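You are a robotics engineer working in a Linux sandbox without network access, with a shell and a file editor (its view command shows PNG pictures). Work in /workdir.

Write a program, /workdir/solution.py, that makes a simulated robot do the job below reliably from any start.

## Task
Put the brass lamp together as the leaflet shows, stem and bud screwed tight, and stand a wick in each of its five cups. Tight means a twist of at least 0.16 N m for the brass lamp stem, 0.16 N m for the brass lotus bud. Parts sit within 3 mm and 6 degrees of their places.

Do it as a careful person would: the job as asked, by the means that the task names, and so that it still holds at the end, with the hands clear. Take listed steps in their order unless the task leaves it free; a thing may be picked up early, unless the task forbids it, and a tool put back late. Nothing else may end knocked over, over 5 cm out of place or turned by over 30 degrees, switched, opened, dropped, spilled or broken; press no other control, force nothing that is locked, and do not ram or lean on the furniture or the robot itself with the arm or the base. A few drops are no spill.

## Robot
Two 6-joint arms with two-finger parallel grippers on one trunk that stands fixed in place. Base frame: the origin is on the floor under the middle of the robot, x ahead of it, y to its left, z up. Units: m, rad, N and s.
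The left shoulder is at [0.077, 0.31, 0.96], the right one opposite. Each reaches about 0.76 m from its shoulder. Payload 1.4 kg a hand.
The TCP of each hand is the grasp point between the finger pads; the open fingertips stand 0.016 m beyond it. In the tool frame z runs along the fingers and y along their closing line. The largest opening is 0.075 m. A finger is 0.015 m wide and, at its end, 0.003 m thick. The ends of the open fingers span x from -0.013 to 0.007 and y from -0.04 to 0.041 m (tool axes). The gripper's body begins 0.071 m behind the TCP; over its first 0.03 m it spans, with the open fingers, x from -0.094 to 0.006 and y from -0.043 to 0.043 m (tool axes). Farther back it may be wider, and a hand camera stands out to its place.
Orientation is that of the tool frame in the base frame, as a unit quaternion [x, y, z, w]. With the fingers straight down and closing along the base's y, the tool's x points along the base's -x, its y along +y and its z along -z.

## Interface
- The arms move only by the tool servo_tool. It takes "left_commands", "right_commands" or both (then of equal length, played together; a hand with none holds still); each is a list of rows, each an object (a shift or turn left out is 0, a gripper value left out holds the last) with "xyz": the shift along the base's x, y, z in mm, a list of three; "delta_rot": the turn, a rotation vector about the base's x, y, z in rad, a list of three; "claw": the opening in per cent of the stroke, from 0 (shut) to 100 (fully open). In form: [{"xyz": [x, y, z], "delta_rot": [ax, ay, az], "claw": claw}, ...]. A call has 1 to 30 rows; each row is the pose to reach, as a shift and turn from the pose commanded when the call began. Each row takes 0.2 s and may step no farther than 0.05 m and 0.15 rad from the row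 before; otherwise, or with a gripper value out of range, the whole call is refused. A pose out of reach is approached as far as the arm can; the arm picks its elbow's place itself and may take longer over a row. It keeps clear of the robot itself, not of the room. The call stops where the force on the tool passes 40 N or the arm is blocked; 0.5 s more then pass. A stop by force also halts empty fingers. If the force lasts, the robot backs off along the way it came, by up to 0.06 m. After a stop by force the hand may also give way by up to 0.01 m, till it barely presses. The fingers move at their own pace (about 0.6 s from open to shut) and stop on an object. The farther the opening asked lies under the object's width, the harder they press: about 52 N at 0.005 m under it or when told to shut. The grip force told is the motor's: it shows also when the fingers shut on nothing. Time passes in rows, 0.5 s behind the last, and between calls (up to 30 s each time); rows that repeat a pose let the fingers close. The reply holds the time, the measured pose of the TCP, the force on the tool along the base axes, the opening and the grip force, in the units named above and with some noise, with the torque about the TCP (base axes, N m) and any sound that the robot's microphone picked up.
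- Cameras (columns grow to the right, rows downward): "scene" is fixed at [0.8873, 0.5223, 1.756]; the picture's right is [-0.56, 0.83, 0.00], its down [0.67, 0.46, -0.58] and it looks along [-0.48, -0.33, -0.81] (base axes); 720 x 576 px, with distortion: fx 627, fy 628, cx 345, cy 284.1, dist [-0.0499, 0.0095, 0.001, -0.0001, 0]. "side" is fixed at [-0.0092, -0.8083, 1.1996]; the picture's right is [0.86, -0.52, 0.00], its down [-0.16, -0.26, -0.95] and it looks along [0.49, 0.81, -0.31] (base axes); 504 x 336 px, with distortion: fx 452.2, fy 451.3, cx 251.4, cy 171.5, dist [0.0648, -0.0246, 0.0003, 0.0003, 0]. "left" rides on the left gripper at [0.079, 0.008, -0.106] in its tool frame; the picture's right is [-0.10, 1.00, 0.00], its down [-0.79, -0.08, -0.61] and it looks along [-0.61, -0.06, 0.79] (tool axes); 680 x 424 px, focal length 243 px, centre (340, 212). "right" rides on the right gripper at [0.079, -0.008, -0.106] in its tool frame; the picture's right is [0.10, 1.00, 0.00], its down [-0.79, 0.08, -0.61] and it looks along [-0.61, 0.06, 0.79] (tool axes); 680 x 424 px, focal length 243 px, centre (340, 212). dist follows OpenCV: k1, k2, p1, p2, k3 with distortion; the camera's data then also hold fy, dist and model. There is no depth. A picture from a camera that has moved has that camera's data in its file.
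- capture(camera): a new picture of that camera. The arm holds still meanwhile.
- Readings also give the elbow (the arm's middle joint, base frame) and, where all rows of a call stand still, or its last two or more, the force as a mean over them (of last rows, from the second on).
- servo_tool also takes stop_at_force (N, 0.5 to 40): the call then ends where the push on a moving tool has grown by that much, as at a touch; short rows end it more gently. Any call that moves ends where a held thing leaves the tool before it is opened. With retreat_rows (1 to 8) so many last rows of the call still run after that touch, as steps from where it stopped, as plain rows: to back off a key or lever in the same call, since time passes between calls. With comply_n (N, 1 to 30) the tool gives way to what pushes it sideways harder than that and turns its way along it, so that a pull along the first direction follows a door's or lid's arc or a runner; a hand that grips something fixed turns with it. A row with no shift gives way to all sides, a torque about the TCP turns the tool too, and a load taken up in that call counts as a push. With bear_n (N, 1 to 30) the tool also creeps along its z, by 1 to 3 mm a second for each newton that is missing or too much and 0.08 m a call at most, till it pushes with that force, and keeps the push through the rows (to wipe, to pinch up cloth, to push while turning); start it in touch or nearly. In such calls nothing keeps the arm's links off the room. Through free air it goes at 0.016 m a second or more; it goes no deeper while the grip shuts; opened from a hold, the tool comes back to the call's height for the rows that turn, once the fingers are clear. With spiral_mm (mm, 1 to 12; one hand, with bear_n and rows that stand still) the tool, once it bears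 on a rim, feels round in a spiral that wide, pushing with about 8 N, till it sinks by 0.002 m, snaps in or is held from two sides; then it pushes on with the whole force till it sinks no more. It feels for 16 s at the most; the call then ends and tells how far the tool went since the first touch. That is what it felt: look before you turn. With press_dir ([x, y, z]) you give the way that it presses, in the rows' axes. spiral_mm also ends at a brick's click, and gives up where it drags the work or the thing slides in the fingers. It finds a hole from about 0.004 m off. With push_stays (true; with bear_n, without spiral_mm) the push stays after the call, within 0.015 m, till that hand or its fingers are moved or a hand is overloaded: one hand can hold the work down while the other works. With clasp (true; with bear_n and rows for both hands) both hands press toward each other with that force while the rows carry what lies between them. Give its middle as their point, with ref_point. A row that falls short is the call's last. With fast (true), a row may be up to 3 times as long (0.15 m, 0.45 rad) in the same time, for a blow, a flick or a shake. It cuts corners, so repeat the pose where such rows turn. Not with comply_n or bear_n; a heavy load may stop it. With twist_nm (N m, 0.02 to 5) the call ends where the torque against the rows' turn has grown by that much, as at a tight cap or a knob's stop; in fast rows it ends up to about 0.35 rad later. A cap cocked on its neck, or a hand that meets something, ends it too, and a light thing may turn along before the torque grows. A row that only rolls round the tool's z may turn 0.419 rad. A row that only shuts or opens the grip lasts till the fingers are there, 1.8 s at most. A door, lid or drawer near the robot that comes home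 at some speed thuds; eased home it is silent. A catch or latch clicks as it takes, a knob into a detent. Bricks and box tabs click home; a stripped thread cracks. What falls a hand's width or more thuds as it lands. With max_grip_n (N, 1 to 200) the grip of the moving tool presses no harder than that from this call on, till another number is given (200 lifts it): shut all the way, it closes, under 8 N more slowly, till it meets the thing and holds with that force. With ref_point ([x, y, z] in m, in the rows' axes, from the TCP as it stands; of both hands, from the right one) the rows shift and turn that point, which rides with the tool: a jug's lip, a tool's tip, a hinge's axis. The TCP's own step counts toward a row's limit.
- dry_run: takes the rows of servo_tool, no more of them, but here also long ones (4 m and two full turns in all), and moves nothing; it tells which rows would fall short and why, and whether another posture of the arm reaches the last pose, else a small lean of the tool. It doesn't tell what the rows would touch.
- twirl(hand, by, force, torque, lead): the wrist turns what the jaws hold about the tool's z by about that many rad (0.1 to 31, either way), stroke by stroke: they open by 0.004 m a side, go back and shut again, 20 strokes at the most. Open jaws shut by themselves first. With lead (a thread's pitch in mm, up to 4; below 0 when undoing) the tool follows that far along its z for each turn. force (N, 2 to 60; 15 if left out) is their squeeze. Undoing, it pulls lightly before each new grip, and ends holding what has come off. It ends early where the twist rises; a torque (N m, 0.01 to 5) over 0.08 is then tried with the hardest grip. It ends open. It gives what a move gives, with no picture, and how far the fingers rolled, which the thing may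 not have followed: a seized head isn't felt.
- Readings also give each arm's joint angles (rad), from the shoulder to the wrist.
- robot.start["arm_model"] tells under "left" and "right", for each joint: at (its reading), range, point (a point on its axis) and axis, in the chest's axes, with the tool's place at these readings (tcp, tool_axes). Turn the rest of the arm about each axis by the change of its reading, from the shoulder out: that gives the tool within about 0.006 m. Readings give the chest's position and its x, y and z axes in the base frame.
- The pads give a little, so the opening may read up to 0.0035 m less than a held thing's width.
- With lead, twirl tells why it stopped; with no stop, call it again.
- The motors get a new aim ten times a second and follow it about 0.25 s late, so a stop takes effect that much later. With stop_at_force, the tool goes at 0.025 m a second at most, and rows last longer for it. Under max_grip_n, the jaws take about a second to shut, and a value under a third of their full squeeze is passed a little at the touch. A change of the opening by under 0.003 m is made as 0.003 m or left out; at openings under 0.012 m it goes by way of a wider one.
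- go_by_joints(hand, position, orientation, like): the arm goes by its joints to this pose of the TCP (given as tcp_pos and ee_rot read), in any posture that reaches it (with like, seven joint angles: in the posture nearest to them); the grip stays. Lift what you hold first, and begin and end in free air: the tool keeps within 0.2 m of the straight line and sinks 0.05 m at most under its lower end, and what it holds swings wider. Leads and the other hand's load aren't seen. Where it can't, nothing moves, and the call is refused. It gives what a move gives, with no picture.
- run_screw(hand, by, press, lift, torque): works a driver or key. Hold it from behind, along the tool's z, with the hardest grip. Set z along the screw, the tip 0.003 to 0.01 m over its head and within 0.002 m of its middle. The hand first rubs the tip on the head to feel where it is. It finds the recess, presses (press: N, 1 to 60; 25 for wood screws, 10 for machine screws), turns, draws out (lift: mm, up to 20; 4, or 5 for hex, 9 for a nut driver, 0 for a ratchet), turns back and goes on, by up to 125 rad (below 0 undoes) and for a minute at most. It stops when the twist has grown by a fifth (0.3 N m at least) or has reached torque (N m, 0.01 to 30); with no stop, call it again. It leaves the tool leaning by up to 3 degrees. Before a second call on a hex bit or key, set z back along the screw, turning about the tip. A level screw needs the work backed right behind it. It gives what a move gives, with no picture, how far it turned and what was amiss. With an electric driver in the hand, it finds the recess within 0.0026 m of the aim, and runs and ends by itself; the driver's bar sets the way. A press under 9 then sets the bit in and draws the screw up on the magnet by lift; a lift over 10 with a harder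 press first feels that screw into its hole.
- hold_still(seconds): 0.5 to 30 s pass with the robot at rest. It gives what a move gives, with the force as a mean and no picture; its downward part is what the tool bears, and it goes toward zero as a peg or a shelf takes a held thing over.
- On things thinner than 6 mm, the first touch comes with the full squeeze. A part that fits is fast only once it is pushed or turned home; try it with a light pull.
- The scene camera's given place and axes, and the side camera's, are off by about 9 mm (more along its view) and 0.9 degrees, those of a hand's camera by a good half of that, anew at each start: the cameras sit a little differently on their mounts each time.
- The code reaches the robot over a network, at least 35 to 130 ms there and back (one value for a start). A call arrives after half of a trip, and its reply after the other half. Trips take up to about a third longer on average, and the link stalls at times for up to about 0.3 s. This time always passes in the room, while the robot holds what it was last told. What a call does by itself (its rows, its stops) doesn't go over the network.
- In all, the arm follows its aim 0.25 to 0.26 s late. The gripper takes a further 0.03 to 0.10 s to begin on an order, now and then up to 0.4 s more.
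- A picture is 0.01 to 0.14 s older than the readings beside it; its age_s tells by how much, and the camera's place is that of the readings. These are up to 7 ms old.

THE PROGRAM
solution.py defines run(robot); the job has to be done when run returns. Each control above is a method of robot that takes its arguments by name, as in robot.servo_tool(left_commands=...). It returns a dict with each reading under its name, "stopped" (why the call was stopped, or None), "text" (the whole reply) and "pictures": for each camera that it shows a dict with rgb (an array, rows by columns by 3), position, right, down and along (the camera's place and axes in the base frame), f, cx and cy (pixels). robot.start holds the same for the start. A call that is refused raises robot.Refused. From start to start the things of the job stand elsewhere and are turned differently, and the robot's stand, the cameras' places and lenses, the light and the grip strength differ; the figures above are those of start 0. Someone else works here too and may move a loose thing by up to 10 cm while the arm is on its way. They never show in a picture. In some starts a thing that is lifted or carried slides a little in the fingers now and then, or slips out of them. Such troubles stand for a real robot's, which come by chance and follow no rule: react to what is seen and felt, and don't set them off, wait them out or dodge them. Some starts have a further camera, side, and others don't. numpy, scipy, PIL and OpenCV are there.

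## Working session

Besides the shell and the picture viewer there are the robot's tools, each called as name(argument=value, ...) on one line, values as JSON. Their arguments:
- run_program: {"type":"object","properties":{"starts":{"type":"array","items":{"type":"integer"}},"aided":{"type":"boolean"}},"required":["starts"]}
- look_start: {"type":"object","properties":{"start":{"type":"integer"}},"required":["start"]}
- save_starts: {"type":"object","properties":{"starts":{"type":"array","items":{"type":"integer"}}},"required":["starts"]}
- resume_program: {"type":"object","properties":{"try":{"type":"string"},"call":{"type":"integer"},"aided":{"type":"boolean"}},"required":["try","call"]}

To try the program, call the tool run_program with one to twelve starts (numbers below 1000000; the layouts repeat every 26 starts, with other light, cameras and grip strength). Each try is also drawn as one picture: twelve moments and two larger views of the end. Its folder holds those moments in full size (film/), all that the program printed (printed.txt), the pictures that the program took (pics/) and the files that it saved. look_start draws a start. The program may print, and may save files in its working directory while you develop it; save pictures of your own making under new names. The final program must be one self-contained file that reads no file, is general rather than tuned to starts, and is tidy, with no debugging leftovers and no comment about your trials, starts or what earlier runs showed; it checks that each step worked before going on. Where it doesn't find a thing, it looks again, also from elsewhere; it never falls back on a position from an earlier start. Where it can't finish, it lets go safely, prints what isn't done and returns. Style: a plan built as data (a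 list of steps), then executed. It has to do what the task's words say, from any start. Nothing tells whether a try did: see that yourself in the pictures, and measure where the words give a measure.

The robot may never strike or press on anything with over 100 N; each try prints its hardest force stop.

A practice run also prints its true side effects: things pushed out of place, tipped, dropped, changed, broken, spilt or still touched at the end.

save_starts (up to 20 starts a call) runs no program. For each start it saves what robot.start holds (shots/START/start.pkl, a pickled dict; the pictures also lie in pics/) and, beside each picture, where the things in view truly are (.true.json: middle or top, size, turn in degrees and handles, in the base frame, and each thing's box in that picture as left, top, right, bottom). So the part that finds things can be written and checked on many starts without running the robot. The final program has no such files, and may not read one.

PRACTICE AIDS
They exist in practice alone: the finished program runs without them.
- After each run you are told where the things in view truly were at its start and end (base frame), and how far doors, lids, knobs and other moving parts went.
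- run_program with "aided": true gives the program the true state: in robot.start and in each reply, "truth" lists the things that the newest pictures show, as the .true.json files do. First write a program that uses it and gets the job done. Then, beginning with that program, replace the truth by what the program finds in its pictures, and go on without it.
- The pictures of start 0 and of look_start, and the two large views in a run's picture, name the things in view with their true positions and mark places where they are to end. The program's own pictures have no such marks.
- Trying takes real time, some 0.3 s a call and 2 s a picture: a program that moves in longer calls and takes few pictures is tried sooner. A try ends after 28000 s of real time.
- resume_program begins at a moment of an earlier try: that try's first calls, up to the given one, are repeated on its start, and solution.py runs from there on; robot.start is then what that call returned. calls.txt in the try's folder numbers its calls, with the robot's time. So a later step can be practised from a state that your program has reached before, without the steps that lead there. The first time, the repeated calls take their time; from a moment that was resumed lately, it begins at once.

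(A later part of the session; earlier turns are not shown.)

```bash
cd /workdir && cat dev/src/20_view.py dev/src/30_calibration.py dev/src/40_shapes.py
```

```text
# ---------------------------------------------------------------- pictures

# The right gripper in its tool frame, in mm; the left one mirrors it.  On a finger, y counts
# outward from the pad.
FINGER_TIP = [(7, 0, 16), (7, 2.5, 16), (-7, 0, 16), (-7, 2.5, 16), (-14, 0, 10), (7, 7.8, -13), (7, 0, -13), (-29, 0, -13)]
FINGER_ROOT = [(7, 7.8, -13), (7, 0, -13), (-29, 0, -13), (7, 24.5, -54), (7, 25, -72), (7, 0, -72), (-62, 0, -66),
               (-62, 25, -72)]
CARRIAGE = [(x, y, z) for x in (7, -30) for y in (25, -43) for z in (-64, -74)]
HOUSING = [(x, y, z) for x in (6, -94) for y in (43, -43) for z in (-71, -135)]
FINGER_EDGES = [((-17.0, 0.95, 6), (-37.4, 0.95, -26), (-1, 0, 1)),  # from, to, outward
                ((6.65, 4.25, 6), (6.75, 8.1, -15), (0, 1, 0)),
                ((6.9, 11.8, -23), (7.05, 21.75, -47), (0, 1, 0))]
CARRIAGE_EDGE = ((6.75, -24, -64.25), (6.75, -36, -64.25), (0, 0, 1))
SPOT = 4.0  # pixels: the radius of the round spots that are sought at each level of shrinking


def on_finger(points, finger, opening):
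    """Tool-frame places of points that ride on the finger at +y (1) or -y (-1)."""
    return (np.asarray(points, float) * MM + (0, opening / 2, 0)) * (1, finger, 1)


def smooth(image, sigma):
    return cv2.GaussianBlur(image.astype(np.float32), (0, 0), sigma)


def sample(image, pixels):
    """The image's values between its pixels."""
    flat = np.asarray(pixels, np.float32).reshape(-1, 2)
    grid = np.pad(flat, ((0, -len(flat) % 512 + 512), (0, 0))).reshape(-1, 512, 2)
    values = cv2.remap(image, grid, None, cv2.INTER_LINEAR, borderMode=cv2.BORDER_REPLICATE)
    return values.reshape((-1,) + image.shape[2:])[:len(flat)].reshape(np.shape(pixels)[:-1] + image.shape[2:])


def paint_hull(mask, pixels, value=1):
    corners = cv2.convexHull(np.int32(np.clip(pixels, -2000, 2000).reshape(-1, 2) * 8))
    cv2.fillConvexPoly(mask, corners, value, cv2.LINE_8, 3)


def peaks(curves):
    """Place (in samples) and height of each curve's highest point."""
    rows, top = np.arange(len(curves)), curves[:, 1:-1].argmax(1) + 1
    left, middle, right = (curves[rows, top + k] for k in (-1, 0, 1))
    return top + np.clip(0.5 * (left - right) / np.minimum(left - 2 * middle + right, -1e-9), -1, 1), middle


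class View:
    """A hand camera's picture together with the state of the arm that took it."""

    def __init__(self, arm, picture):
        self.arm, self.rgb, self.width = arm, np.asarray(picture["rgb"]), arm.width
        self.lens = np.array([[picture["f"], 0, picture["cx"] - 0.5], [0, picture["f"], picture["cy"] - 0.5], [0, 0, 1]])
        self.reading = arm.joints - arm.offset
        self.tweak, self.spots = np.zeros(6), {}
        self.update()

    def update(self):
        """Take over the arm's present calibration."""
        self.joints = self.reading + self.arm.offset + self.tweak
        self.tool = self.arm.forward(self.joints)
        self.camera = self.tool @ self.arm.mount
        self.eye, self.matrix = self.camera[:3, 3], self.lens @ inverse(self.camera)[:3]

    def project(self, points):
        """Pixels of points in the base frame; those behind the camera land outside the picture."""
        local = points @ self.matrix[:, :3].T + self.matrix[:, 3]
        return np.where(local[..., 2:] > 0.005, local[..., :2] / np.maximum(local[..., 2:], 0.005), -999)

    def silhouette(self, *bodies):
        """Mask of convex bodies given in the tool frame."""
        mask = np.zeros(self.rgb.shape[:2], np.uint8)
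        for body in bodies:
            paint_hull(mask, self.project(transform(self.tool, body)))
        return mask

    def finger_mask(self, finger):
        return self.silhouette(*(on_finger(body, finger, self.width) for body in (FINGER_TIP, FINGER_ROOT)))

    @cached_property
    def clear(self):
        """1 where the picture shows something else than the gripper."""
        gripper = self.silhouette(on_finger(CARRIAGE, self.arm.side, self.width), np.array(HOUSING) * MM)
        mask = 1 - cv2.dilate(gripper | self.finger_mask(1) | self.finger_mask(-1), np.ones((5, 5)))
        return np.pad(mask[2:-2, 2:-2], 2)

    def shows(self, pixels):
        return sample(self.clear, np.round(pixels)) > 0

    @cached_property
    def colour(self):
        """Log colours with the grey gripper taken as neutral: brightness, redness and yellowness."""
        grey = np.median(self.rgb[-60:, 260:420], (0, 1)) + 6
        red, green, blue = np.moveaxis(np.log((smooth(self.rgb, 0.6) + 6) / grey), 2, 0)
        return np.dstack([(red + green + blue) / 3, red - green, green - blue]).astype(np.float32)

    @cached_property
    def tones(self):
        """The same as plain differences, whose edges lie where the picture's do."""
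        grey = np.median(self.rgb[-60:, 260:420], (0, 1))
        red, green, blue = np.moveaxis(smooth(self.rgb, 0.7) / grey, 2, 0)
        return np.dstack([(red + green + blue) / 3, red - green, green - blue]).astype(np.float32)

    @cached_property
    def likeness(self):
        """How much each pixel has the colour of cotton, and of brass."""
        bright, red, yellow = np.moveaxis(self.colour, 2, 0)
        ramp = lambda values, low, high: np.float32(np.clip((values - low) / (high - low), 0, 1))
        return ramp(yellow, 0.38, 0.22) * ramp(red, -0.2, -0.08) * ramp(bright, -0.2, 0.2), ramp(yellow, 0.3, 0.5) * ramp(red, -0.05, 0.05)

    def on_sphere(self, rays, level):
        """Pixels in the shrunk stereographic picture, where balls look round right to the edge."""
        return (2 * self.lens[0, 0] * rays[:, :2] / (norm(rays) + rays[:, 2])[:, None] + (260, 190)) * 2 ** (-level / 2)

    def roundness(self, level, brass):
        """At each pixel of that picture, how far edges go round it and the colour within is right."""
        if (level, brass) not in self.spots:
            shrink = 2 ** (level / 2)
            flat = (np.dstack(np.meshgrid(np.arange(0, 520, shrink), np.arange(0, 380, shrink))) - (260, 190)) / (2 * self.lens[0, 0])
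            pixels = 2 * flat / np.maximum(1 - (flat ** 2).sum(2, keepdims=True), 0.1) * self.lens[0, 0] + self.lens[:2, 2]
            redraw = lambda image: sample(smooth(image, 0.5 * shrink), pixels)
            colour = redraw(self.colour) * np.float32((0.5, 0.5, 1) if brass else (1, 2, 2))
            slopes = cv2.Sobel(colour, -1, 1, 0) / 8 + 1j * cv2.Sobel(colour, -1, 0, 1) / 8
            edges = (slopes ** 2).sum(2) / ((abs(slopes) ** 2).sum(2) + (0.05 if brass else 0.025) ** 2)
            offsets = np.arange(-6, 7) + 1j * np.arange(-6, 7)[:, None] + 1e-9
            ring = np.exp(-(abs(offsets) - SPOT) ** 2) * (offsets / abs(offsets)) ** 2
            response = sum(cv2.filter2D(np.float32(part(edges)), -1, part(ring)) for part in (np.real, np.imag)) / abs(ring).sum()
            self.spots[level, brass] = np.float32(response * smooth(redraw(self.likeness[brass]), SPOT / 2.5))
        return self.spots[level, brass]


# ---------------------------------------------------------------- calibration

MOUNT_DOUBT = np.r_[[4.5 * MM] * 3, [0.35 * DEG] * 3]
CELL, CORNER, CELLS = 1.5 * MM, np.array([0.2, -0.7, TABLE]), (800, 330)  # the map of the counter


def find_fingers(arm, views):
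    """Place the hand's camera by the outline of its fingers; gives the weights of that place."""
    image = smooth(np.mean([view.rgb for view in views], (0, 3)), 0.7)
    edges = [(edge, finger) for edge in FINGER_EDGES for finger in (-1, 1)] + [(CARRIAGE_EDGE, arm.side)]
    line = lambda shifted: np.concatenate([on_finger(np.linspace(*edge[:2], 12) + shifted(*np.array(edge)), finger, views[0].width)
                                           for edge, finger in edges])
    points, ahead, outside = line(lambda a, b, out: 0), line(lambda a, b, out: unit(b - a)), line(lambda a, b, out: out)

    def project(places, mount):
        local = transform(inverse(mount), places) @ views[0].lens.T
        return local[..., :2] / local[..., 2:]

    nominal = arm.mount
    normals = unit(project(ahead, nominal) - project(points, nominal))[:, ::-1] * (1, -1)
    normals *= np.sign(((project(outside, nominal) - project(points, nominal)) * normals).sum(1))[:, None]
    shifts = np.mgrid[-18:19:1.5, -12:13, -18:19:1.5].reshape(3, -1).T * MM
    trials = project(points - shifts[:, None], nominal)
    rise = sample(image, trials + 2.5 * normals) - sample(image, trials - 2.5 * normals)
    arm.mount = shift(*shifts[np.clip(rise, -30, 30).sum(1).argmax()]) @ nominal
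    for reach in (5, 3, 2, 2):
        pixels, steps = project(points, arm.mount), np.arange(-reach, reach + 0.1, 0.5)
        across = pixels[:, None] + steps[:, None] * normals[:, None]
        place, height = peaks(sample(image, across + 0.7 * normals[:, None]) - sample(image, across - 0.7 * normals[:, None]))
        miss = place / 2 - reach
        slope = np.array([((project(points, nudged(arm.mount, 1e-5 * e)) - pixels) * normals).sum(1) / 1e-5 for e in np.eye(6)])
        weighted = slope * (height > 6) / (1 + (2 * miss / reach) ** 2) / 0.4 ** 2
        weights = weighted @ slope.T + np.diag(MOUNT_DOUBT ** -2)
        pull = weighted @ miss - twist_between(nominal, arm.mount) / MOUNT_DOUBT ** 2
        arm.mount = nudged(arm.mount, np.linalg.solve(weights, pull))
    return weights


def rays_through(view, pixels):
    return unit(np.c_[pixels, np.ones(len(pixels))] @ np.linalg.inv(view.lens).T)


def match_features(views):
    """Rows of two view numbers, a ray in each view toward the same feature, and their doubt."""
    detector, features, rows = cv2.SIFT_create(2000, contrastThreshold=0.02), [], []
    for view in views:
        grey = np.uint8(smooth(view.rgb.mean(2), 0.5))
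        keys, words = detector.detectAndCompute(grey, cv2.erode(view.clear, np.ones((9, 9))))
        features.append((rays_through(view, np.array([key.pt for key in keys]) - 0.25),
                         np.sqrt(words / words.sum(1, keepdims=True)), np.array([key.size for key in keys])))
    for (i, (rays, words, sizes)), (j, (other_rays, other_words, other_sizes)) in combinations(enumerate(features), 2):
        gaps = 1 - words @ other_words.T
        best, (least, second) = gaps.argmin(1), np.partition(gaps, 1, 1)[:, :2].T
        for k in np.flatnonzero((gaps.argmin(0)[best] == np.arange(len(best))) & (least < 0.5 * second)):
            rows.append([i, j, *rays[k], *other_rays[best[k]], 0.7e-3 + 0.115e-3 * (sizes[k] + other_sizes[best[k]])])
    return np.reshape(rows, (-1, 9))


def spread_out(view, half):
    """The counter's grain as seen from above, where a patch of it is in view, and its blur."""
    ground = np.array([[0, CELL, CORNER[0]], [CELL, 0, CORNER[1]], [0, 0, CORNER[2]], [0, 0, 1]])
    cols, rows = np.meshgrid(*(np.arange(2 * count) / 2 - 0.25 for count in CELLS))
    places = CORNER + CELL * np.dstack([rows, cols, 0 * rows])
    pixels = view.project(places)
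    shrink = lambda image: cv2.resize(np.float32(image), CELLS, interpolation=cv2.INTER_AREA)
    bright, _, yellow = np.moveaxis(shrink(sample(view.colour, pixels)), 2, 0)
    rays = places[::2, ::2] - view.eye
    blur = rays @ view.camera[:3, 2] * norm(rays) / -rays[..., 2] / view.lens[0, 0]
    bare = (shrink(view.shows(pixels)) == 1) & (blur < 3.2 * MM) & (smooth(yellow, 1) < 0.17) & (bright > 0.25)
    bare = cv2.erode(np.uint8(bare), np.ones((7, 7)))
    average = lambda sigma: smooth(bright * bare, sigma) / (smooth(bare, sigma) + 1e-6)
    grain = np.clip(average(1) - average(4), -0.06, 0.06) * bare
    return grain, cv2.blur(np.float32(bare), (2 * half + 1,) * 2) > 0.97, blur, view.matrix @ ground


def match_counter(views, reach, half=13, step=14):
    """Rows as from match_features, for patches of the bare counter."""
    maps, rows = [spread_out(view, half) for view in views], []
    for (i, (grain, bare, blur, warp)), (j, (other, other_bare, other_blur, other_warp)) in combinations(enumerate(maps), 2):
        wide, grid = half + reach, np.zeros_like(bare)
        grid[wide + 5 * i % step:-wide:step, wide + 5 * j % step:-wide:step] = True
        for row, col in np.argwhere(grid & bare & other_bare):
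            cut = lambda image, size: image[row - size:row + size + 1, col - size:col + size + 1]
            scores = cv2.matchTemplate(cut(other, wide), cut(grain, half), cv2.TM_CCOEFF_NORMED)
            _, top, _, (x, y) = cv2.minMaxLoc(scores)
            if top < 0.6 or not 0 < min(x, y) <= max(x, y) < 2 * reach:
                continue
            near = scores[y - 1:y + 2, x - 1:x + 2]
            skew = (near[0, 2] + near[2, 0] - near[0, 0] - near[2, 2]) / 4
            bend = np.array([[3 * top - near[1].sum(), skew], [skew, 3 * top - near[:, 1].sum()]])
            if np.linalg.eigvalsh(bend)[0] > 0.015:
                found = np.linalg.solve(2 * bend, [near[1, 2] - near[1, 0], near[2, 1] - near[0, 1]]) + (col + x - reach, row + y - reach)
                rows.append([i, j, *np.linalg.solve(views[i].lens, warp @ (col, row, 1)),
                             *np.linalg.solve(views[j].lens, other_warp @ (*found, 1)),
                             0.1 * MM + 0.15 * np.hypot(blur[row, col], other_blur[row, col])])
    return np.reshape(rows, (-1, 9))


def feature_misses(eyes, rays):
    """The angle by which two rays fail to meet."""
    across = np.cross((eyes[:, 1] - eyes[:, 0])[:, None], rays)
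    return (across[:, 0] * rays[:, 1]).sum(1, keepdims=True) / np.sqrt((across ** 2).sum((1, 2)))[:, None]


def counter_misses(eyes, rays):
    """How far apart two rays strike the counter."""
    spots = eyes + rays * (TABLE - eyes[..., 2:]) / rays[..., 2:]
    return (spots[:, 0] - spots[:, 1])[:, :2]


def calibrate(arms, views):
    """Find the joints' offsets and the cameras' mounts that make the views agree."""
    mounts = [(find_fingers(arm, [view for view in views if view.arm is arm]), arm.mount) for arm in arms]
    priors = linalg.block_diag(*[linalg.block_diag(np.eye(6) / (2 * DEG) ** 2, weights) for weights, _ in mounts],
                               np.eye(6 * len(views)) / (0.05 * DEG) ** 2)

    def adjust(evidence, tolerance):
        cameras = np.array([view.camera for view in views])
        moves = np.zeros((len(views), 6, len(priors)))
        for i, view in enumerate(views):
            first = 12 * arms.index(view.arm)
            moves[i, :, first:first + 6] = moves[i, :, 24 + 6 * i:30 + 6 * i] = view.arm.jacobian(view.joints, view.eye)
            moves[i, :, first + 6:first + 12] = linalg.block_diag(view.tool[:3, :3], view.tool[:3, :3])
        moves = moves.reshape(-1, len(priors))
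        state = [np.r_[arm.offset, twist_between(mount, arm.mount)] for arm, (_, mount) in zip(arms, mounts)]
        weights, pull = priors, priors @ np.concatenate(state + [view.tweak for view in views])
        for misses, rows in evidence:
            pairs = rows[:, :2].astype(int)
            eyes = cameras[pairs, :3, 3]
            rays = np.einsum("nkij,nkj->nki", cameras[pairs, :3, :3], rows[:, 2:8].reshape(-1, 2, 3))
            miss = misses(eyes, rays) / rows[:, 8:]
            slope = np.zeros(miss.shape + (6 * len(views),))
            for k, nudge in enumerate(1e-6 * np.eye(12).reshape(12, 2, 6)):
                moved = misses(eyes + nudge[:, :3], rays + np.cross(nudge[:, 3:], rays)) / rows[:, 8:]
                slope[np.arange(len(rows)), :, 6 * pairs[:, k // 6] + k % 6] = (moved - miss) / 1e-6
            trust = np.repeat(0.2 / (1 + (norm(miss) / tolerance) ** 2) ** 2, miss.shape[1])
            slope = slope.reshape(miss.size, len(moves)) @ moves
            weights, pull = weights + (slope.T * trust) @ slope, pull + slope.T @ (trust * miss.ravel())
        step = -np.linalg.solve(weights, pull).reshape(-1, 6)
        for k, arm in enumerate(arms):
            arm.offset, arm.mount = arm.offset + step[2 * k], nudged(arm.mount, step[2 * k + 1])
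        for view, tweak in zip(views, step[4:]):
            view.tweak = view.tweak + tweak
            view.update()
        note("adjust", tolerance, len(miss), (norm(miss) < 2).sum())
        return weights

    for view in views:
        view.update()
    features = (feature_misses, match_features(views))
    for tolerance in np.geomspace(60, 2.5, 16):
        adjust([features], tolerance)
    for reach, tolerances in ((8, (8, 6, 4, 3, 2.5)), (3, (2.5,) * 3)):
        patches = (counter_misses, match_counter(views, reach))
        for tolerance in tolerances:
            weights = adjust([features, patches], tolerance)
    return features, patches, weights


# ---------------------------------------------------------------- the parts' shapes

class Lathe:
    """A round body, from its profile: (radius, height) in mm, from the bottom over the side to the top."""
    GRAIN, RIM = 0.5 * MM, 90 * MM

    def __init__(self, *profile):
        self.profile = np.array(profile, float) * MM
        section = np.vstack([self.profile, (self.profile * (-1, 1))[::-1]]) if self.profile[0, 0] == 0 else self.profile
        inside = np.zeros(np.int32((self.profile.max(0) + 2 * self.RIM) / self.GRAIN)[::-1], np.uint8)
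        cv2.fillPoly(inside, [np.int32((section + self.RIM) / self.GRAIN * 8)], 1, cv2.LINE_8, 3)
        self.gaps = np.float32(self.GRAIN * (ndimage.distance_transform_edt(1 - inside) - ndimage.distance_transform_edt(inside)))
        runs = np.diff(self.profile, axis=0)
        self.lengths, self.normals = norm(runs), unit(runs)[:, ::-1] * (1, -1)

    def distance(self, points):
        x, y, z = np.moveaxis(points, -1, 0)
        return sample(self.gaps, (np.stack([np.hypot(x, y), z], -1) + self.RIM) / self.GRAIN)

    @staticmethod
    def place(sections, angles):
        return np.c_[sections[:, 0] * np.cos(angles), sections[:, 0] * np.sin(angles), sections[:, 1]]

    def stations(self, spacing):
        """Points along the profile, with the normals there."""
        counts = np.maximum(np.round(self.lengths / spacing), 1).astype(int)
        runs = np.repeat(np.arange(len(counts)), counts)
        shares = np.concatenate([(np.arange(count) + 0.5) / count for count in counts])[:, None]
        return self.profile[runs] * (1 - shares) + self.profile[runs + 1] * shares, self.normals[runs]

    @staticmethod
    def round_about(radii, spacing):
        """Numbers of circles and angles on them, evenly spaced."""
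        counts = np.ceil(2 * np.pi * radii / spacing).astype(int)
        return np.repeat(np.arange(len(radii)), counts), np.concatenate([np.arange(count) * 2 * np.pi / max(count, 1) for count in counts])

    def skin(self, spacing):
        sections, _ = self.stations(spacing)
        circles, angles = self.round_about(sections[:, 0], spacing)
        return self.place(sections[circles], angles)

    def outline(self, eye, spacing):
        """Points where the surface turns away from the eye, and the surface's normals there."""
        x, y, height = eye
        away, bearing = np.hypot(x, y), np.arctan2(y, x)
        sections, normals = self.stations(spacing)
        cosines = (sections[:, 0] * normals[:, 0] - normals[:, 1] * (height - sections[:, 1])) / (normals[:, 0] * away + 1e-12)
        flank = (abs(cosines) < 1) & (normals[:, 0] > 0)
        swings = np.arccos(cosines[flank])
        circles, angles = self.round_about(self.profile[1:-1, 0], spacing)
        rims, below, above = self.profile[1:-1][circles], self.normals[:-1][circles], self.normals[1:][circles]
        sight = np.c_[away * np.cos(angles), np.full(len(angles), height)] - rims
        lower, upper = (sight * below).sum(1), (sight * above).sum(1)
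        edge = (lower * upper < 0) & (below[:, 0] * above[:, 1] > below[:, 1] * above[:, 0])
        blend = unit(below * abs(upper)[:, None] + above * abs(lower)[:, None])
        angles = bearing + np.r_[swings, -swings, angles[edge]]
        return (self.place(np.r_[sections[flank], sections[flank], rims[edge]], angles),
                self.place(np.r_[normals[flank], normals[flank], blend[edge]], angles))


class Shape:
    """A kind of part, made of round bodies at their poses.  Its frame lies in the middle of its underside."""

    def __init__(self, name, bodies, core, weight=0.0, width=0.0, holds=(), brass=True):
        self.name, self.weight, self.width, self.brass = name, weight, width * MM, brass
        self.bodies = bodies if isinstance(bodies, list) else [(bodies, np.eye(4))]
        self.core_radius, self.core = np.array(core) * MM  # its roundest feature, and how high that lies
        self.holds = np.array(holds) * MM  # where the pads may take it: height, and how far the tips reach beyond
        self.skin = np.concatenate([transform(pose, body.skin(6 * MM)) for body, pose in self.bodies])
        self.height = max(pose[2, 3] + pose[2, 2] * body.profile[:, 1].max() for body, pose in self.bodies)
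        self.radius, self.middle = norm(self.skin[:, :2]).max(), np.array([0, 0, self.height / 2])
        self.reach = norm(self.skin - self.middle).max()

    def distance(self, points):
        return np.min([body.distance((points - pose[:3, 3]) @ pose[:3, :3]) for body, pose in self.bodies], 0)

    def outline(self, eye, spacing):
        pieces = [(body.outline((eye - pose[:3, 3]) @ pose[:3, :3], spacing), pose) for body, pose in self.bodies]
        return (np.concatenate([transform(pose, points) for (points, _), pose in pieces]),
                np.concatenate([normals @ pose[:3, :3].T for (_, normals), pose in pieces]))


BOARD_SIZE = np.array([0.23, 0.31])
PEG = np.array([0.07, -0.115, 0.0])  # on the board, where the stem is kept
CUPS = turn("z", np.arange(5) * 72 * DEG) @ shift(46 * MM)
FOOT = Shape("foot", Lathe((0, 0), (58, 0), (58, 6), (51, 7), (45, 9.5), (41.4, 19.4), (32, 24.7), (18.3, 30.8), (10.5, 33), (10, 37),
                           (15, 39), (14.5, 42), (3.6, 42), (3.6, 68), (0, 68)), core=(55, 8), weight=11.0, width=7.5, holds=[(58, 10)])
DISH = Shape("dish", Lathe((5, 0), (45.3, 0), (53.4, 5.7), (59.9, 9.6), (59.3, 11.3), (52, 7.5), (44, 3), (13, 3), (12.2, 14), (5, 14), (5, 0)),
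             core=(56, 10), weight=2.1, width=25, holds=[(9.5, 4.5), (11.5, 4.5), (11.5, 3)])
STEM = Shape("stem", Lathe((0, 0), (12.8, 0), (12.7, 11.2), (8.2, 16.1), (8, 21.7), (11.6, 26.4), (13.1, 34.6), (13.4, 44.5), (10.3, 55.7),
                           (7.3, 71.3), (7.9, 76.4), (11, 79.2), (7.2, 82.2), (7.2, 86.8), (11.7, 96), (12, 99), (3.6, 99), (3.6, 127), (0, 127)),
             core=(14, 42), weight=3.1, width=26, holds=[(94, 14), (40, 12)])
HUB = Lathe((4.4, 0), (11.8, 0), (11.8, 16), (4.4, 16), (4.4, 0))
CUP = Lathe((0, 0), (9.6, 0), (11.7, 3.5), (13.8, 9.4), (12, 9.4), (9, 2.5), (0, 2.5))
SPOKE = Lathe((0, 0), (3.3, 0), (3.3, 26), (0, 26))
RING = Shape("ring", [(HUB, np.eye(4))] + [(CUP, cup) for cup in CUPS]
             + [(SPOKE, cup @ shift(-11 * MM, 0, 1.9 * MM) @ turn("y", -90 * DEG)) for cup in CUPS],
             core=(13, 8), weight=1.3, width=24, holds=[(11.5, 5), (13.5, 4.5)])
BUD = Shape("bud", Lathe((0, 0), (11.9, 0), (11.9, 4), (7.8, 8), (11.9, 13.3), (13.6, 18.5), (13.8, 27), (10.5, 35.6), (4.8, 44.4), (0, 53.2)),
            core=(14, 22), weight=1.2, width=27, holds=[(23, 10), (23, 6), (23, 3), (23, 1.5), (7, 5)])
WICK = Shape("wick", Lathe((0, 0), (5.9, 0), (7.2, 3.2), (7.3, 9), (6.9, 13.6), (3.3, 20.6), (1.7, 25.5), (0.8, 31), (0, 31)),
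             core=(7.7, 9), weight=0.0, width=14.5, holds=[(11.5, 5), (12, 3), (13, 1.5), (17, 1.2)], brass=False)


@dataclass(eq=False)
class Part:
    shape: Shape
    pose: np.ndarray
    match: float = 0.0  # the share of its outline that the last pictures bore out

    @property
    def middle(self):
        return transform(self.pose, self.shape.middle)

    @property
    def skin(self):
        return transform(self.pose, self.shape.skin)

    @property
    def tilt(self):
        return np.arccos(np.clip(self.pose[2, 2], -1, 1))

    def distance(self, points):
        return self.shape.distance(transform(inverse(self.pose), points))


STANDING = np.r_[10 * MM, 10 * MM, 1.5 * MM, 0.004, 0.004, 0.2]  # doubts about a part's place and turn
ANYHOW = np.r_[10 * MM, 10 * MM, 10 * MM, 0.4, 0.4, 0.4]


def visible_outline(part, view, others=()):
    """Outline points that the view shows, their pixels, and the outward direction in the picture."""
    eye = transform(inverse(part.pose), view.eye)
    spacing = max(1.5 * MM, 3 * norm(eye - part.shape.middle) / view.lens[0, 0], part.shape.radius / 16)
    points, normals = part.shape.outline(eye, spacing)
    points, normals = transform(part.pose, points), normals @ part.pose[:3, :3].T
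    pixels = view.project(points)
    outward = unit(view.project(points + MM * normals) - pixels)
    sight = (points + 0.8 * MM * normals)[:, None] + unit(view.eye - points)[:, None] * np.geomspace(2 * MM, 0.12, 36)[:, None]
    seen = view.shows(pixels + 2 * outward) & view.shows(pixels - 2 * outward) & (sight[:, 0, 2] > TABLE + 0.5 * MM)
    for thing in (part, *others):
        seen &= thing.distance(sight).min(1) > 0
    return points[seen], pixels[seen], outward[seen], seen.sum() / max(len(seen), 1)


def find_edges(view, pixels, outward, reach, brass):
    """How far along the outward direction the picture's edge lies, and how plain it is."""
    steps = np.arange(-reach - 1, reach + 1.1, 0.5)
    across = sample(view.tones, pixels[:, None] + steps[:, None] * outward[:, None])
    change = (across[:, :-2] - across[:, 2:]) / (across[..., :1].mean(1, keepdims=True) + 0.3)
    if brass:
        strength = np.hypot(0.3 * change[..., 0], np.maximum(change[..., 2] + 0.5 * change[..., 1], 0))
    else:
        strength = norm(change * (1, 2, 2))
    place, height = peaks(strength * (1 - 0.5 * (steps[1:-1] / (reach + 0.5)) ** 2))
    return steps[1] + place / 2, height


def fit_outline(part, views, doubt, others=(), reaches=(5, 3, 2, 2)):
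    """Move the part, within the doubt about its middle and its turn, till its outline lies on the views' edges."""
    centred = shift(*part.shape.middle)
    start = part.pose @ centred
    prior = np.diag(np.asarray(doubt, float) ** -2) if np.ndim(doubt) == 1 else doubt
    weights, part.match = prior, 0.0
    for reach in reaches:
        weights, pull, hits, count = prior.copy(), -prior @ twist_between(start, part.pose @ centred), 0, 0
        for view in views:
            points, pixels, outward, _ = visible_outline(part, view, others)
            if len(points) < 6:
                continue
            miss, plain = find_edges(view, pixels, outward, reach, part.shape.brass)
            push = np.array([((view.project(points + 1e-5 * e) - pixels) * outward).sum(1) / 1e-5 for e in np.eye(3)]).T
            slope = np.c_[push, np.cross(points - part.middle, push)]
            trust = np.minimum(plain / 0.04, 1) ** 2 / (1 + (2.5 * miss / reach) ** 2) ** 2
            weighted = slope.T * trust / 0.5 ** 2
            own, own_pull = weighted @ slope, weighted @ miss
            # each view's own place is a little unsure, which caps what it can tell
            spread = own[:, :3] @ np.linalg.inv(own[:3, :3] + np.eye(3) / (0.4 * MM) ** 2)
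            weights, pull = weights + own - spread @ own[:3], pull + own_pull - spread @ own_pull[:3]
            hits, count = hits + (np.minimum(plain / 0.04, 1) * np.clip(2 - abs(miss) / 0.7, 0, 1)).sum(), count + len(points)
        part.pose = nudged(part.pose @ centred, np.linalg.solve(weights, pull)) @ inverse(centred)
        part.match = hits / (count + 4)
    return weights
```

```bash
cd /workdir && cat dev/src/50_scene.py dev/src/60_planning.py
```

```text
# ---------------------------------------------------------------- finding things

TRUNK = np.array([(-9, -9, 0), (0.14, 9, 0.91)])


def box_distance(points, low, high):
    beyond = np.array([np.maximum(low[k] - points[..., k], points[..., k] - high[k]) for k in range(3)], np.float32)
    return np.sqrt((np.maximum(beyond, 0) ** 2).sum(0)) + np.minimum(beyond.max(0), 0)


def parts_distance(points, parts):
    gaps = np.ones(points.shape[:-1])
    for part in parts:
        near = box_distance(points, part.middle, part.middle) < part.shape.reach + 0.06
        gaps[near] = np.minimum(gaps[near], part.distance(points[near]))
    return gaps


def grid(low, high, step):
    return np.stack(np.meshgrid(*(np.arange(a, b + 1e-6, step) for a, b in zip(low, high)), indexing="ij"), -1)


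def floor_plan(views, height, step):
    """Places at this height, and the colours that the views mostly show there (nan: not seen)."""
    places = grid((0.12, -0.55, height), (0.85, 0.4, height), step)[:, :, 0]
    layers = []
    for view in views:
        pixels = view.project(places)
        seen = view.shows(pixels) & (unit(view.eye - places)[..., 2] > 0.45)
        layers.append(np.where(seen[..., None], sample(view.colour, pixels), np.nan))
    layers = np.sort(layers, 0)
    return places, np.take_along_axis(layers, np.isfinite(layers).sum(0, keepdims=True) // 3, 0)[0]


def find_board(views, step=2 * MM):
    """The pose of the wooden parts board, by its yellow against the counter."""
    places, colours = floor_plan(views, BOARD, step)
    yellow = np.float32(np.clip(np.nan_to_num(colours[..., 2], nan=0.12), 0.08, 0.26))
    around, best = grid((-0.21, -0.21, 0), (0.21, 0.21, 0), step)[:, :, 0], (-np.inf, None)
    for yaw in np.arange(-20, 20.1, 0.5) * DEG:
        edge = (abs(transform(turn("z", -yaw), around))[..., :2] - BOARD_SIZE / 2).max(-1)
        band = -np.clip(edge / step, -1, 1) * np.exp(-(edge / (8 * MM)) ** 2)
        _, top, _, (col, row) = cv2.minMaxLoc(cv2.filter2D(yellow, -1, np.float32(band - abs(band) * band.sum() / abs(band).sum())))
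        if top > best[0]:
            best = top, shift(*places[row, col]) @ turn("z", yaw)
    return best[1]


def find_mat(views, board):
    """A pose on the floor under the front edge of the dark mat, behind the middle of the board."""
    places, colours = floor_plan(views, MAT, 2 * MM)
    near = np.isfinite(colours[..., 0]) & (abs(places - board[:3, 3] - (0.13, 0, 0)) < (0.05, 0.3, 1)).all(-1)
    places, bright = places[near], colours[near][:, 0]
    bright = np.sign(bright - np.percentile(bright, (10, 80)).mean())
    poses = (shift(*board[:2, 3]) @ turn("z", np.arange(-6, 6.1, 0.25) * DEG)[:, None] @ shift(np.arange(105, 160) * MM)).reshape(-1, 4, 4)
    return min(poses, key=lambda pose: bright @ ((places - pose[:3, 3]) @ pose[:3, 0] > 0))


def round_spots(shape, views, places):
    """How well the views show, at each place, a round thing of the size and colour of the shape's core."""
    total, count = np.zeros(len(places)), np.zeros(len(places))
    for view in views:
        local = transform(inverse(view.camera), places)
        scale = 2 * view.lens[0, 0] / np.maximum(norm(local) + local[:, 2], 1e-3)
        levels = np.round(2 * np.log2(scale * shape.core_radius / SPOT)).astype(int)
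        seen = view.shows(view.project(places)) & (levels >= -1)
        for level in np.unique(levels[seen]):
            chosen = seen & (levels == level)
            total[chosen] += sample(view.roundness(level, shape.brass), view.on_sphere(local[chosen], level))
        count += seen
    return total / (count + 1.5)


def guesses(shape, core, ground):
    """Poses to try for a part whose core is at this place, each with whether it stands on the ground."""
    yaws = np.arange(0, 72, 12) * DEG if shape is RING else [0.0]
    for yaw in yaws:
        if abs(core[2] - shape.core - ground) < max(6 * MM, shape.core):
            yield shift(*core[:2], ground) @ turn("z", yaw), True
    tilts = ((40, 6), (92, 20 if shape is STEM else 10)) if shape.height > shape.radius * 2 else ((0, 1), (18, 5))
    for tilt, count in tilts:
        for heading in np.arange(count) * 2 * np.pi / count:
            for yaw in yaws[::2]:
                yield shift(*core) @ turn("z", heading) @ turn("y", tilt * DEG) @ turn("z", yaw - heading) @ shift(z=-shape.core), False


def best_views(part, views, others, count):
    worth = [len(visible_outline(part, view, others)[0]) / norm(view.eye - part.middle) for view in views]
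    return [views[i] for i in np.argsort(worth)[::-1][:count] if worth[i] > 0]


def search(shape, views, places, scene, wanted):
    """Parts of this shape whose cores lie among the places, the best matches first."""
    scores, found = round_spots(shape, views, places), []
    if shape is RING:
        hubs, cups = np.argsort(scores)[-1500:], transform(turn("z", np.arange(0, 72, 4) * DEG), CUPS[:, :3, 3])
        around = round_spots(shape, views, (places[hubs, None, None] + cups).reshape(-1, 3))
        scores[hubs] += 2 * around.reshape(len(hubs), -1, 5).mean(2).max(1)
    for _ in range(2 * wanted + 5):
        core, score = places[scores.argmax()], scores.max()
        if score < 0.1 or sum(part.match > 0.78 for part in found) >= wanted:
            break
        scores[norm(places - core) < max(12 * MM, shape.core_radius / 3)] = 0
        others = scene.parts + found
        near = best_views(Part(shape, shift(*core) @ shift(z=-shape.core)), views, others, 7)
        trials = [(Part(shape, pose), STANDING if stands else ANYHOW) for pose, stands in guesses(shape, core, scene.ground(core))]
        for part, doubt in trials:
            fit_outline(part, near[:5], doubt, reaches=(10, 6, 4) if shape.radius > 0.03 else (6, 4))
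        trials = sorted(trials, key=lambda trial: -trial[0].match - 0.1 * (trial[1] is STANDING))[:4]
        for part, doubt in trials:
            fit_outline(part, near, doubt, others)
        part = max(trials, key=lambda trial: trial[0].match + 0.05 * (trial[1] is STANDING))[0]
        note("spot", shape.name, core, "%.2f" % score, "%.2f" % part.match, "%.0f" % (part.tilt / DEG), "%.2f" % colour_share(part, near))
        if part.match > 0.55 and colour_share(part, near) > 0.6 and scene.holds(part):
            found = [other for other in found if other.distance(part.skin).min() > -2 * MM or other.match > part.match]
            if all(other.distance(part.skin).min() > -2 * MM for other in found):
                found.append(part)
                scores[part.distance(places) < 3 * MM] = 0
    return sorted(found, key=lambda part: -part.match)[:wanted]


def colour_share(part, views):
    """How much of the part shows in its proper colour."""
    pixels = [view.project(part.skin) for view in views]
    shares = [sample(view.likeness[part.shape.brass], spots)[view.shows(spots)] for view, spots in zip(views, pixels)]
    return np.concatenate(shares + [[0.0]]).mean()


class Scene:
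    """Where the parts lie, and what else stands in the way."""

    def __init__(self, board, mat):
        self.board, self.mat, self.parts = board, mat, []
        self.fixtures = {"counter": np.array([(-9, -9, 0), (9, 9, TABLE)]),  # boxes in the mat's frame
                         "mat": np.array([(0, -9, 0), (9, 9, MAT)]),
                         "figures": np.array([(0.04, -9, 0), (9, 9, 0.93)]),
                         "display": np.array([(0.145, -9, 0), (9, 9, 1.4)]),
                         "sponge": np.array([(-0.235, -9, 0), (9, -0.42, 0.785)]),
                         "leaflet": np.array([(-0.26, 0.42, 0), (9, 9, 1.02)])}

    def mind_leaflet(self, foot):
        """The leaflet stands beyond the board and the foot."""
        self.fixtures["leaflet"][0, 1] = max(0.375, transform(inverse(self.mat), foot.middle)[1] + 0.09)

    def over_counter(self, points):
        """How far the points are behind the counter's front edge."""
        return transform(inverse(self.mat), points)[..., 0] + 0.27

    def ground(self, point):
        on_board = (abs(transform(inverse(self.board), point)[:2]) < BOARD_SIZE / 2).all()
        return BOARD if on_board else TABLE if transform(inverse(self.mat), point)[0] < 0 else MAT

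    def board_distance(self, points):
        return box_distance(transform(inverse(self.board), points), np.r_[-BOARD_SIZE / 2, -0.1], np.r_[BOARD_SIZE / 2, 0])

    def distance(self, points, parts):
        """How far the points are from the fixtures and from these parts; exact only nearby."""
        local = transform(inverse(self.mat), points)
        return np.min([self.board_distance(points), parts_distance(points, parts), box_distance(points, *TRUNK)]
                      + [box_distance(local, *box) for box in self.fixtures.values()], 0)

    def without(self, *parts):
        return [part for part in self.parts if part not in parts]

    def holds(self, part):
        """Whether a part could rest there: on something, and in nothing."""
        return -5 * MM < self.distance(part.skin, self.without(part)).min() < 6 * MM

    def places_for(self, shape, low, high):
        """Where the core of such a part could be, within these bounds."""
        step = max(2.5 * MM, shape.core_radius / 8)
        places = grid((*low, TABLE + 4 * MM), (*high, BOARD + max(shape.core, shape.core_radius / 3) + 8 * MM), step).reshape(-1, 3)
        gaps = self.distance(places, self.parts)
        return places[(gaps > min(shape.core, shape.core_radius) / 2) & (gaps < shape.core + 6 * MM)]


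# ---------------------------------------------------------------- planning

def filled(corners, spacing):
    """Evenly spaced points in the hull of the corners, beginning with those."""
    kept = np.array(corners, float)
    for ends in combinations(corners, 2):
        for point in np.linspace(*ends, 40):
            if norm(kept - point).min() > spacing:
                kept = np.r_[kept, [point]]
    return kept


HAND_SPHERES = np.array(  # centre and radius in mm, and the finger that each rides on
    [(x, finger * y, z, radius, finger) for finger in (1, -1)
     for body, spacing, radius in ((FINGER_TIP, 4.5, 0), (FINGER_ROOT, 12, 2)) for x, y, z in filled(body, spacing)]
    + [(*point, 7, 0) for point in filled(HOUSING, 27)] + [(20, 0, -115, 27, 0), (50, 0, -115, 27, 0)])
LEANS, BEARINGS = np.arange(-135, 136, 15) * DEG, np.arange(0, 360, 10) * DEG
FINGER_ROOM = 10 * MM  # the jaws open by this much more than a part is wide
RUN_UP, LIFT = 50 * MM, 40 * MM  # the straight stretches of the empty and of the loaded hand
RELAY_COST = 4.0


def arm_spheres(arm, joints, opening, load=np.zeros((0, 3))):
    """Centres and radii of spheres that cover the hand, its camera, its load (tool-frame points) and the forearm."""
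    frames = arm.frames(joints)
    camera = transform(arm.mount, np.array([(-15, 0, -8), (0, 0, -8), (15, 0, -8)]) * MM)
    tool, (elbow, wrist, hand) = frames[-1], (frames[k][..., None, :3, 3] for k in (2, 3, 4))
    spread = HAND_SPHERES[:, 4:] * (tool[..., :3, 1] * np.reshape(opening, (-1, 1)) / 2)[..., None, :]
    centres = [transform(tool, HAND_SPHERES[:, :3] * MM) + spread, transform(tool, camera), transform(tool, load),
               hand, wrist + (elbow - wrist) * np.linspace(0, 1, 6)[:, None]]
    return np.concatenate(centres, -2), MM * np.r_[HAND_SPHERES[:, 3], [14] * 3, [0] * len(load), [45] * 7]


def grip_table(*rows):
    """Ways to hold a part: the tool's pose in the part's frame, the width between the pads, and how poor the grip is."""
    return np.rec.array(list(rows), dtype=[("pose", float, (4, 4)), ("width", float), ("cost", float)])


def grips_on(shape):
    rows = []
    for height, beyond in shape.holds:
        cost = (2.7 * MM / beyond) ** 2 + ((height - shape.holds[0, 0]) / shape.height) ** 2
        for aside in (-4 * MM, 0, 4 * MM):
            pad = FINGERS_DOWN @ shift(aside, 0, beyond - 16 * MM)
            rows += [(shift(z=height) @ turn("y", -lean) @ pad, shape.width, cost + 100 * abs(aside) + 0.5 * (lean - 0.2) ** 2) for lean in LEANS]
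    if shape is BUD:  # end to end, where its sides can't be reached
        rows += [(shift(*shape.middle) @ turn("x", way * 90 * DEG) @ FINGERS_DOWN @ shift(z=-12 * MM), shape.height, 3.0) for way in (1, -1)]
    return grip_table(*rows)


def stances(arm, scene, part, grips, others, moving=True):
    """Tool poses round the part, for each grip and bearing, and their costs (infinite where they won't do)."""
    poses = part.pose @ turn("z", BEARINGS) @ grips.pose[:, None]
    path = [poses] + [pose for share in (1, 0.4) if moving for pose in (poses @ shift(z=-share * RUN_UP), shift(z=share * LIFT) @ poses)]
    joints, slack = arm.backward(np.array(path))
    slack = slack.min(0)
    able = (slack > 0.04) & (transform(poses, np.r_[[arm.mount[:3, 3]], np.array(HOUSING) * MM])[..., 2].min(-1) > TABLE)
    room, neighbours = np.ones((2, *able.shape))
    for stage in joints:
        centres, radii = arm_spheres(arm, stage[able], grips.width[able.nonzero()[0]] + FINGER_ROOM)
        room[able] = np.minimum(room[able], (scene.distance(centres, [part]) - radii).min(-1))
        neighbours[able] = np.minimum(neighbours[able], (parts_distance(centres, others) - radii).min(-1))
        able &= (room > -1.5 * MM) & (neighbours > 0)  # a fingertip may brush the ground
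    short = lambda value, enough: np.maximum(1 - value / enough, 0) ** 2
    costs = 3 * short(room, 3 * MM) + 2 * short(neighbours, 12 * MM) + 1.5 * short(slack, 0.4) + 0.15 * (joints[0, ..., 4:] ** 2).sum(-1)
    return poses, np.where(able, costs, np.inf)


def best_stances(arm, scene, part, grips, others):
    poses, costs = stances(arm, scene, part, grips, others)
    return poses[np.arange(len(grips)), costs.argmin(1)], costs.min(1)


@dataclass
class Route:
    """One carry: which arm takes the part at which tool pose, and where it puts it."""
    cost: float
    arm: Arm = None
    width: float = 0.0
    take: np.ndarray = None
    goal: np.ndarray = None
    give: np.ndarray = None


class Options:
    """The grips with which the arms can hold a part where it is, and the best tool pose for each."""

    def __init__(self, arms, scene, part, others):
        self.scene, self.shape, self.others, self.grips = scene, part.shape, others, grips_on(part.shape)
        self.choices = {arm: best_stances(arm, scene, part, self.grips, others) for arm in arms}

    def to(self, goal):
        best = Route(np.inf)
        for arm, (takes, costs) in self.choices.items():
            costs = costs + self.grips.cost
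            for batch in np.array_split(np.argsort(costs), len(costs) // 20 + 1):
                if costs[batch[0]] < best.cost - 0.2:
                    gives, more = best_stances(arm, self.scene, Part(self.shape, goal), self.grips[batch], self.others)
                    k = (costs[batch] + more).argmin()
                    route = Route(costs[batch[k]] + more[k], arm, self.grips.width[batch[k]], takes[batch[k]], goal, gives[k])
                    best = min(best, route, key=lambda route: route.cost)
        return best


def resting_places(scene, part, others):
    """Poses in which the part could be put down for a while, on the board and clear of everything."""
    radius = max(part.shape.radius, part.shape.reach if part.shape in (BUD, WICK) else 0)
    inset = BOARD_SIZE / 2 - min(radius, 0.03) - 10 * MM
    spots = transform(scene.board, grid((*-inset, 0), (*inset, 0), 10 * MM).reshape(-1, 3))
    room = np.minimum(scene.distance(spots + 0.06 * UP, []) + 0.05, parts_distance(spots + 8 * MM * UP, others))
    room = np.minimum(room, norm(spots - transform(scene.board, PEG))) - radius
    worth, poses = np.where(room > 6 * MM, 3 * np.minimum(room, 0.05) - norm(spots - (0.3, 0, BOARD)), -np.inf), []
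    while np.isfinite(worth.max()) and len(poses) < 3:
        poses.append(shift(*spots[worth.argmax()]))
        worth[norm(spots - poses[-1][:3, 3]) < 0.07] = -np.inf
    if part.shape in (BUD, WICK) and part.tilt > 15 * DEG and poses:
        lying = shift(z=part.shape.radius) @ turn("z", np.arange(8) * 45 * DEG) @ turn("y", 90 * DEG) @ shift(z=-part.shape.core)
        poses += list(poses[0] @ lying)
    return poses


def plan_route(arms, scene, part, goals):
    """The carry to one of the goals, or to a resting place from which another grip or the other arm does better."""
    others = scene.without(part)
    start = Options(arms, scene, part, others)
    routes = [start.to(goal) for goal in goals]
    if min(route.cost for route in routes) > RELAY_COST + 3:
        ends = [Options(arms, scene, Part(part.shape, goal), others) for goal in sorted(goals, key=lambda goal: goal[0, 3])[:2]]
        for pose in resting_places(scene, part, others):
            routes.append(start.to(pose))
            if np.isfinite(routes[-1].cost):
                routes[-1].cost += min(end.to(pose).cost for end in ends) + RELAY_COST
    return min(routes, key=lambda route: route.cost)


def plan_strokes(arms, scene, part):
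    """The arm, and tool poses along its longest clockwise stroke about the part's axis."""
    grips = grips_on(part.shape)
    others, best = scene.without(part), (np.inf, None, None)
    for arm in arms:
        poses, costs = stances(arm, scene, part, grips, others, moving=False)
        for length in range(4, 19):
            runs = (np.arange(len(BEARINGS))[:, None] - np.arange(length + 1)) % len(BEARINGS)
            totals = costs[:, runs].max(2) + 2 * grips.cost[:, None] + 40 / length
            grip, first = np.unravel_index(totals.argmin(), totals.shape)
            if totals[grip, first] < best[0]:
                best = totals[grip, first], arm, poses[grip, runs[first]]
    return best
```

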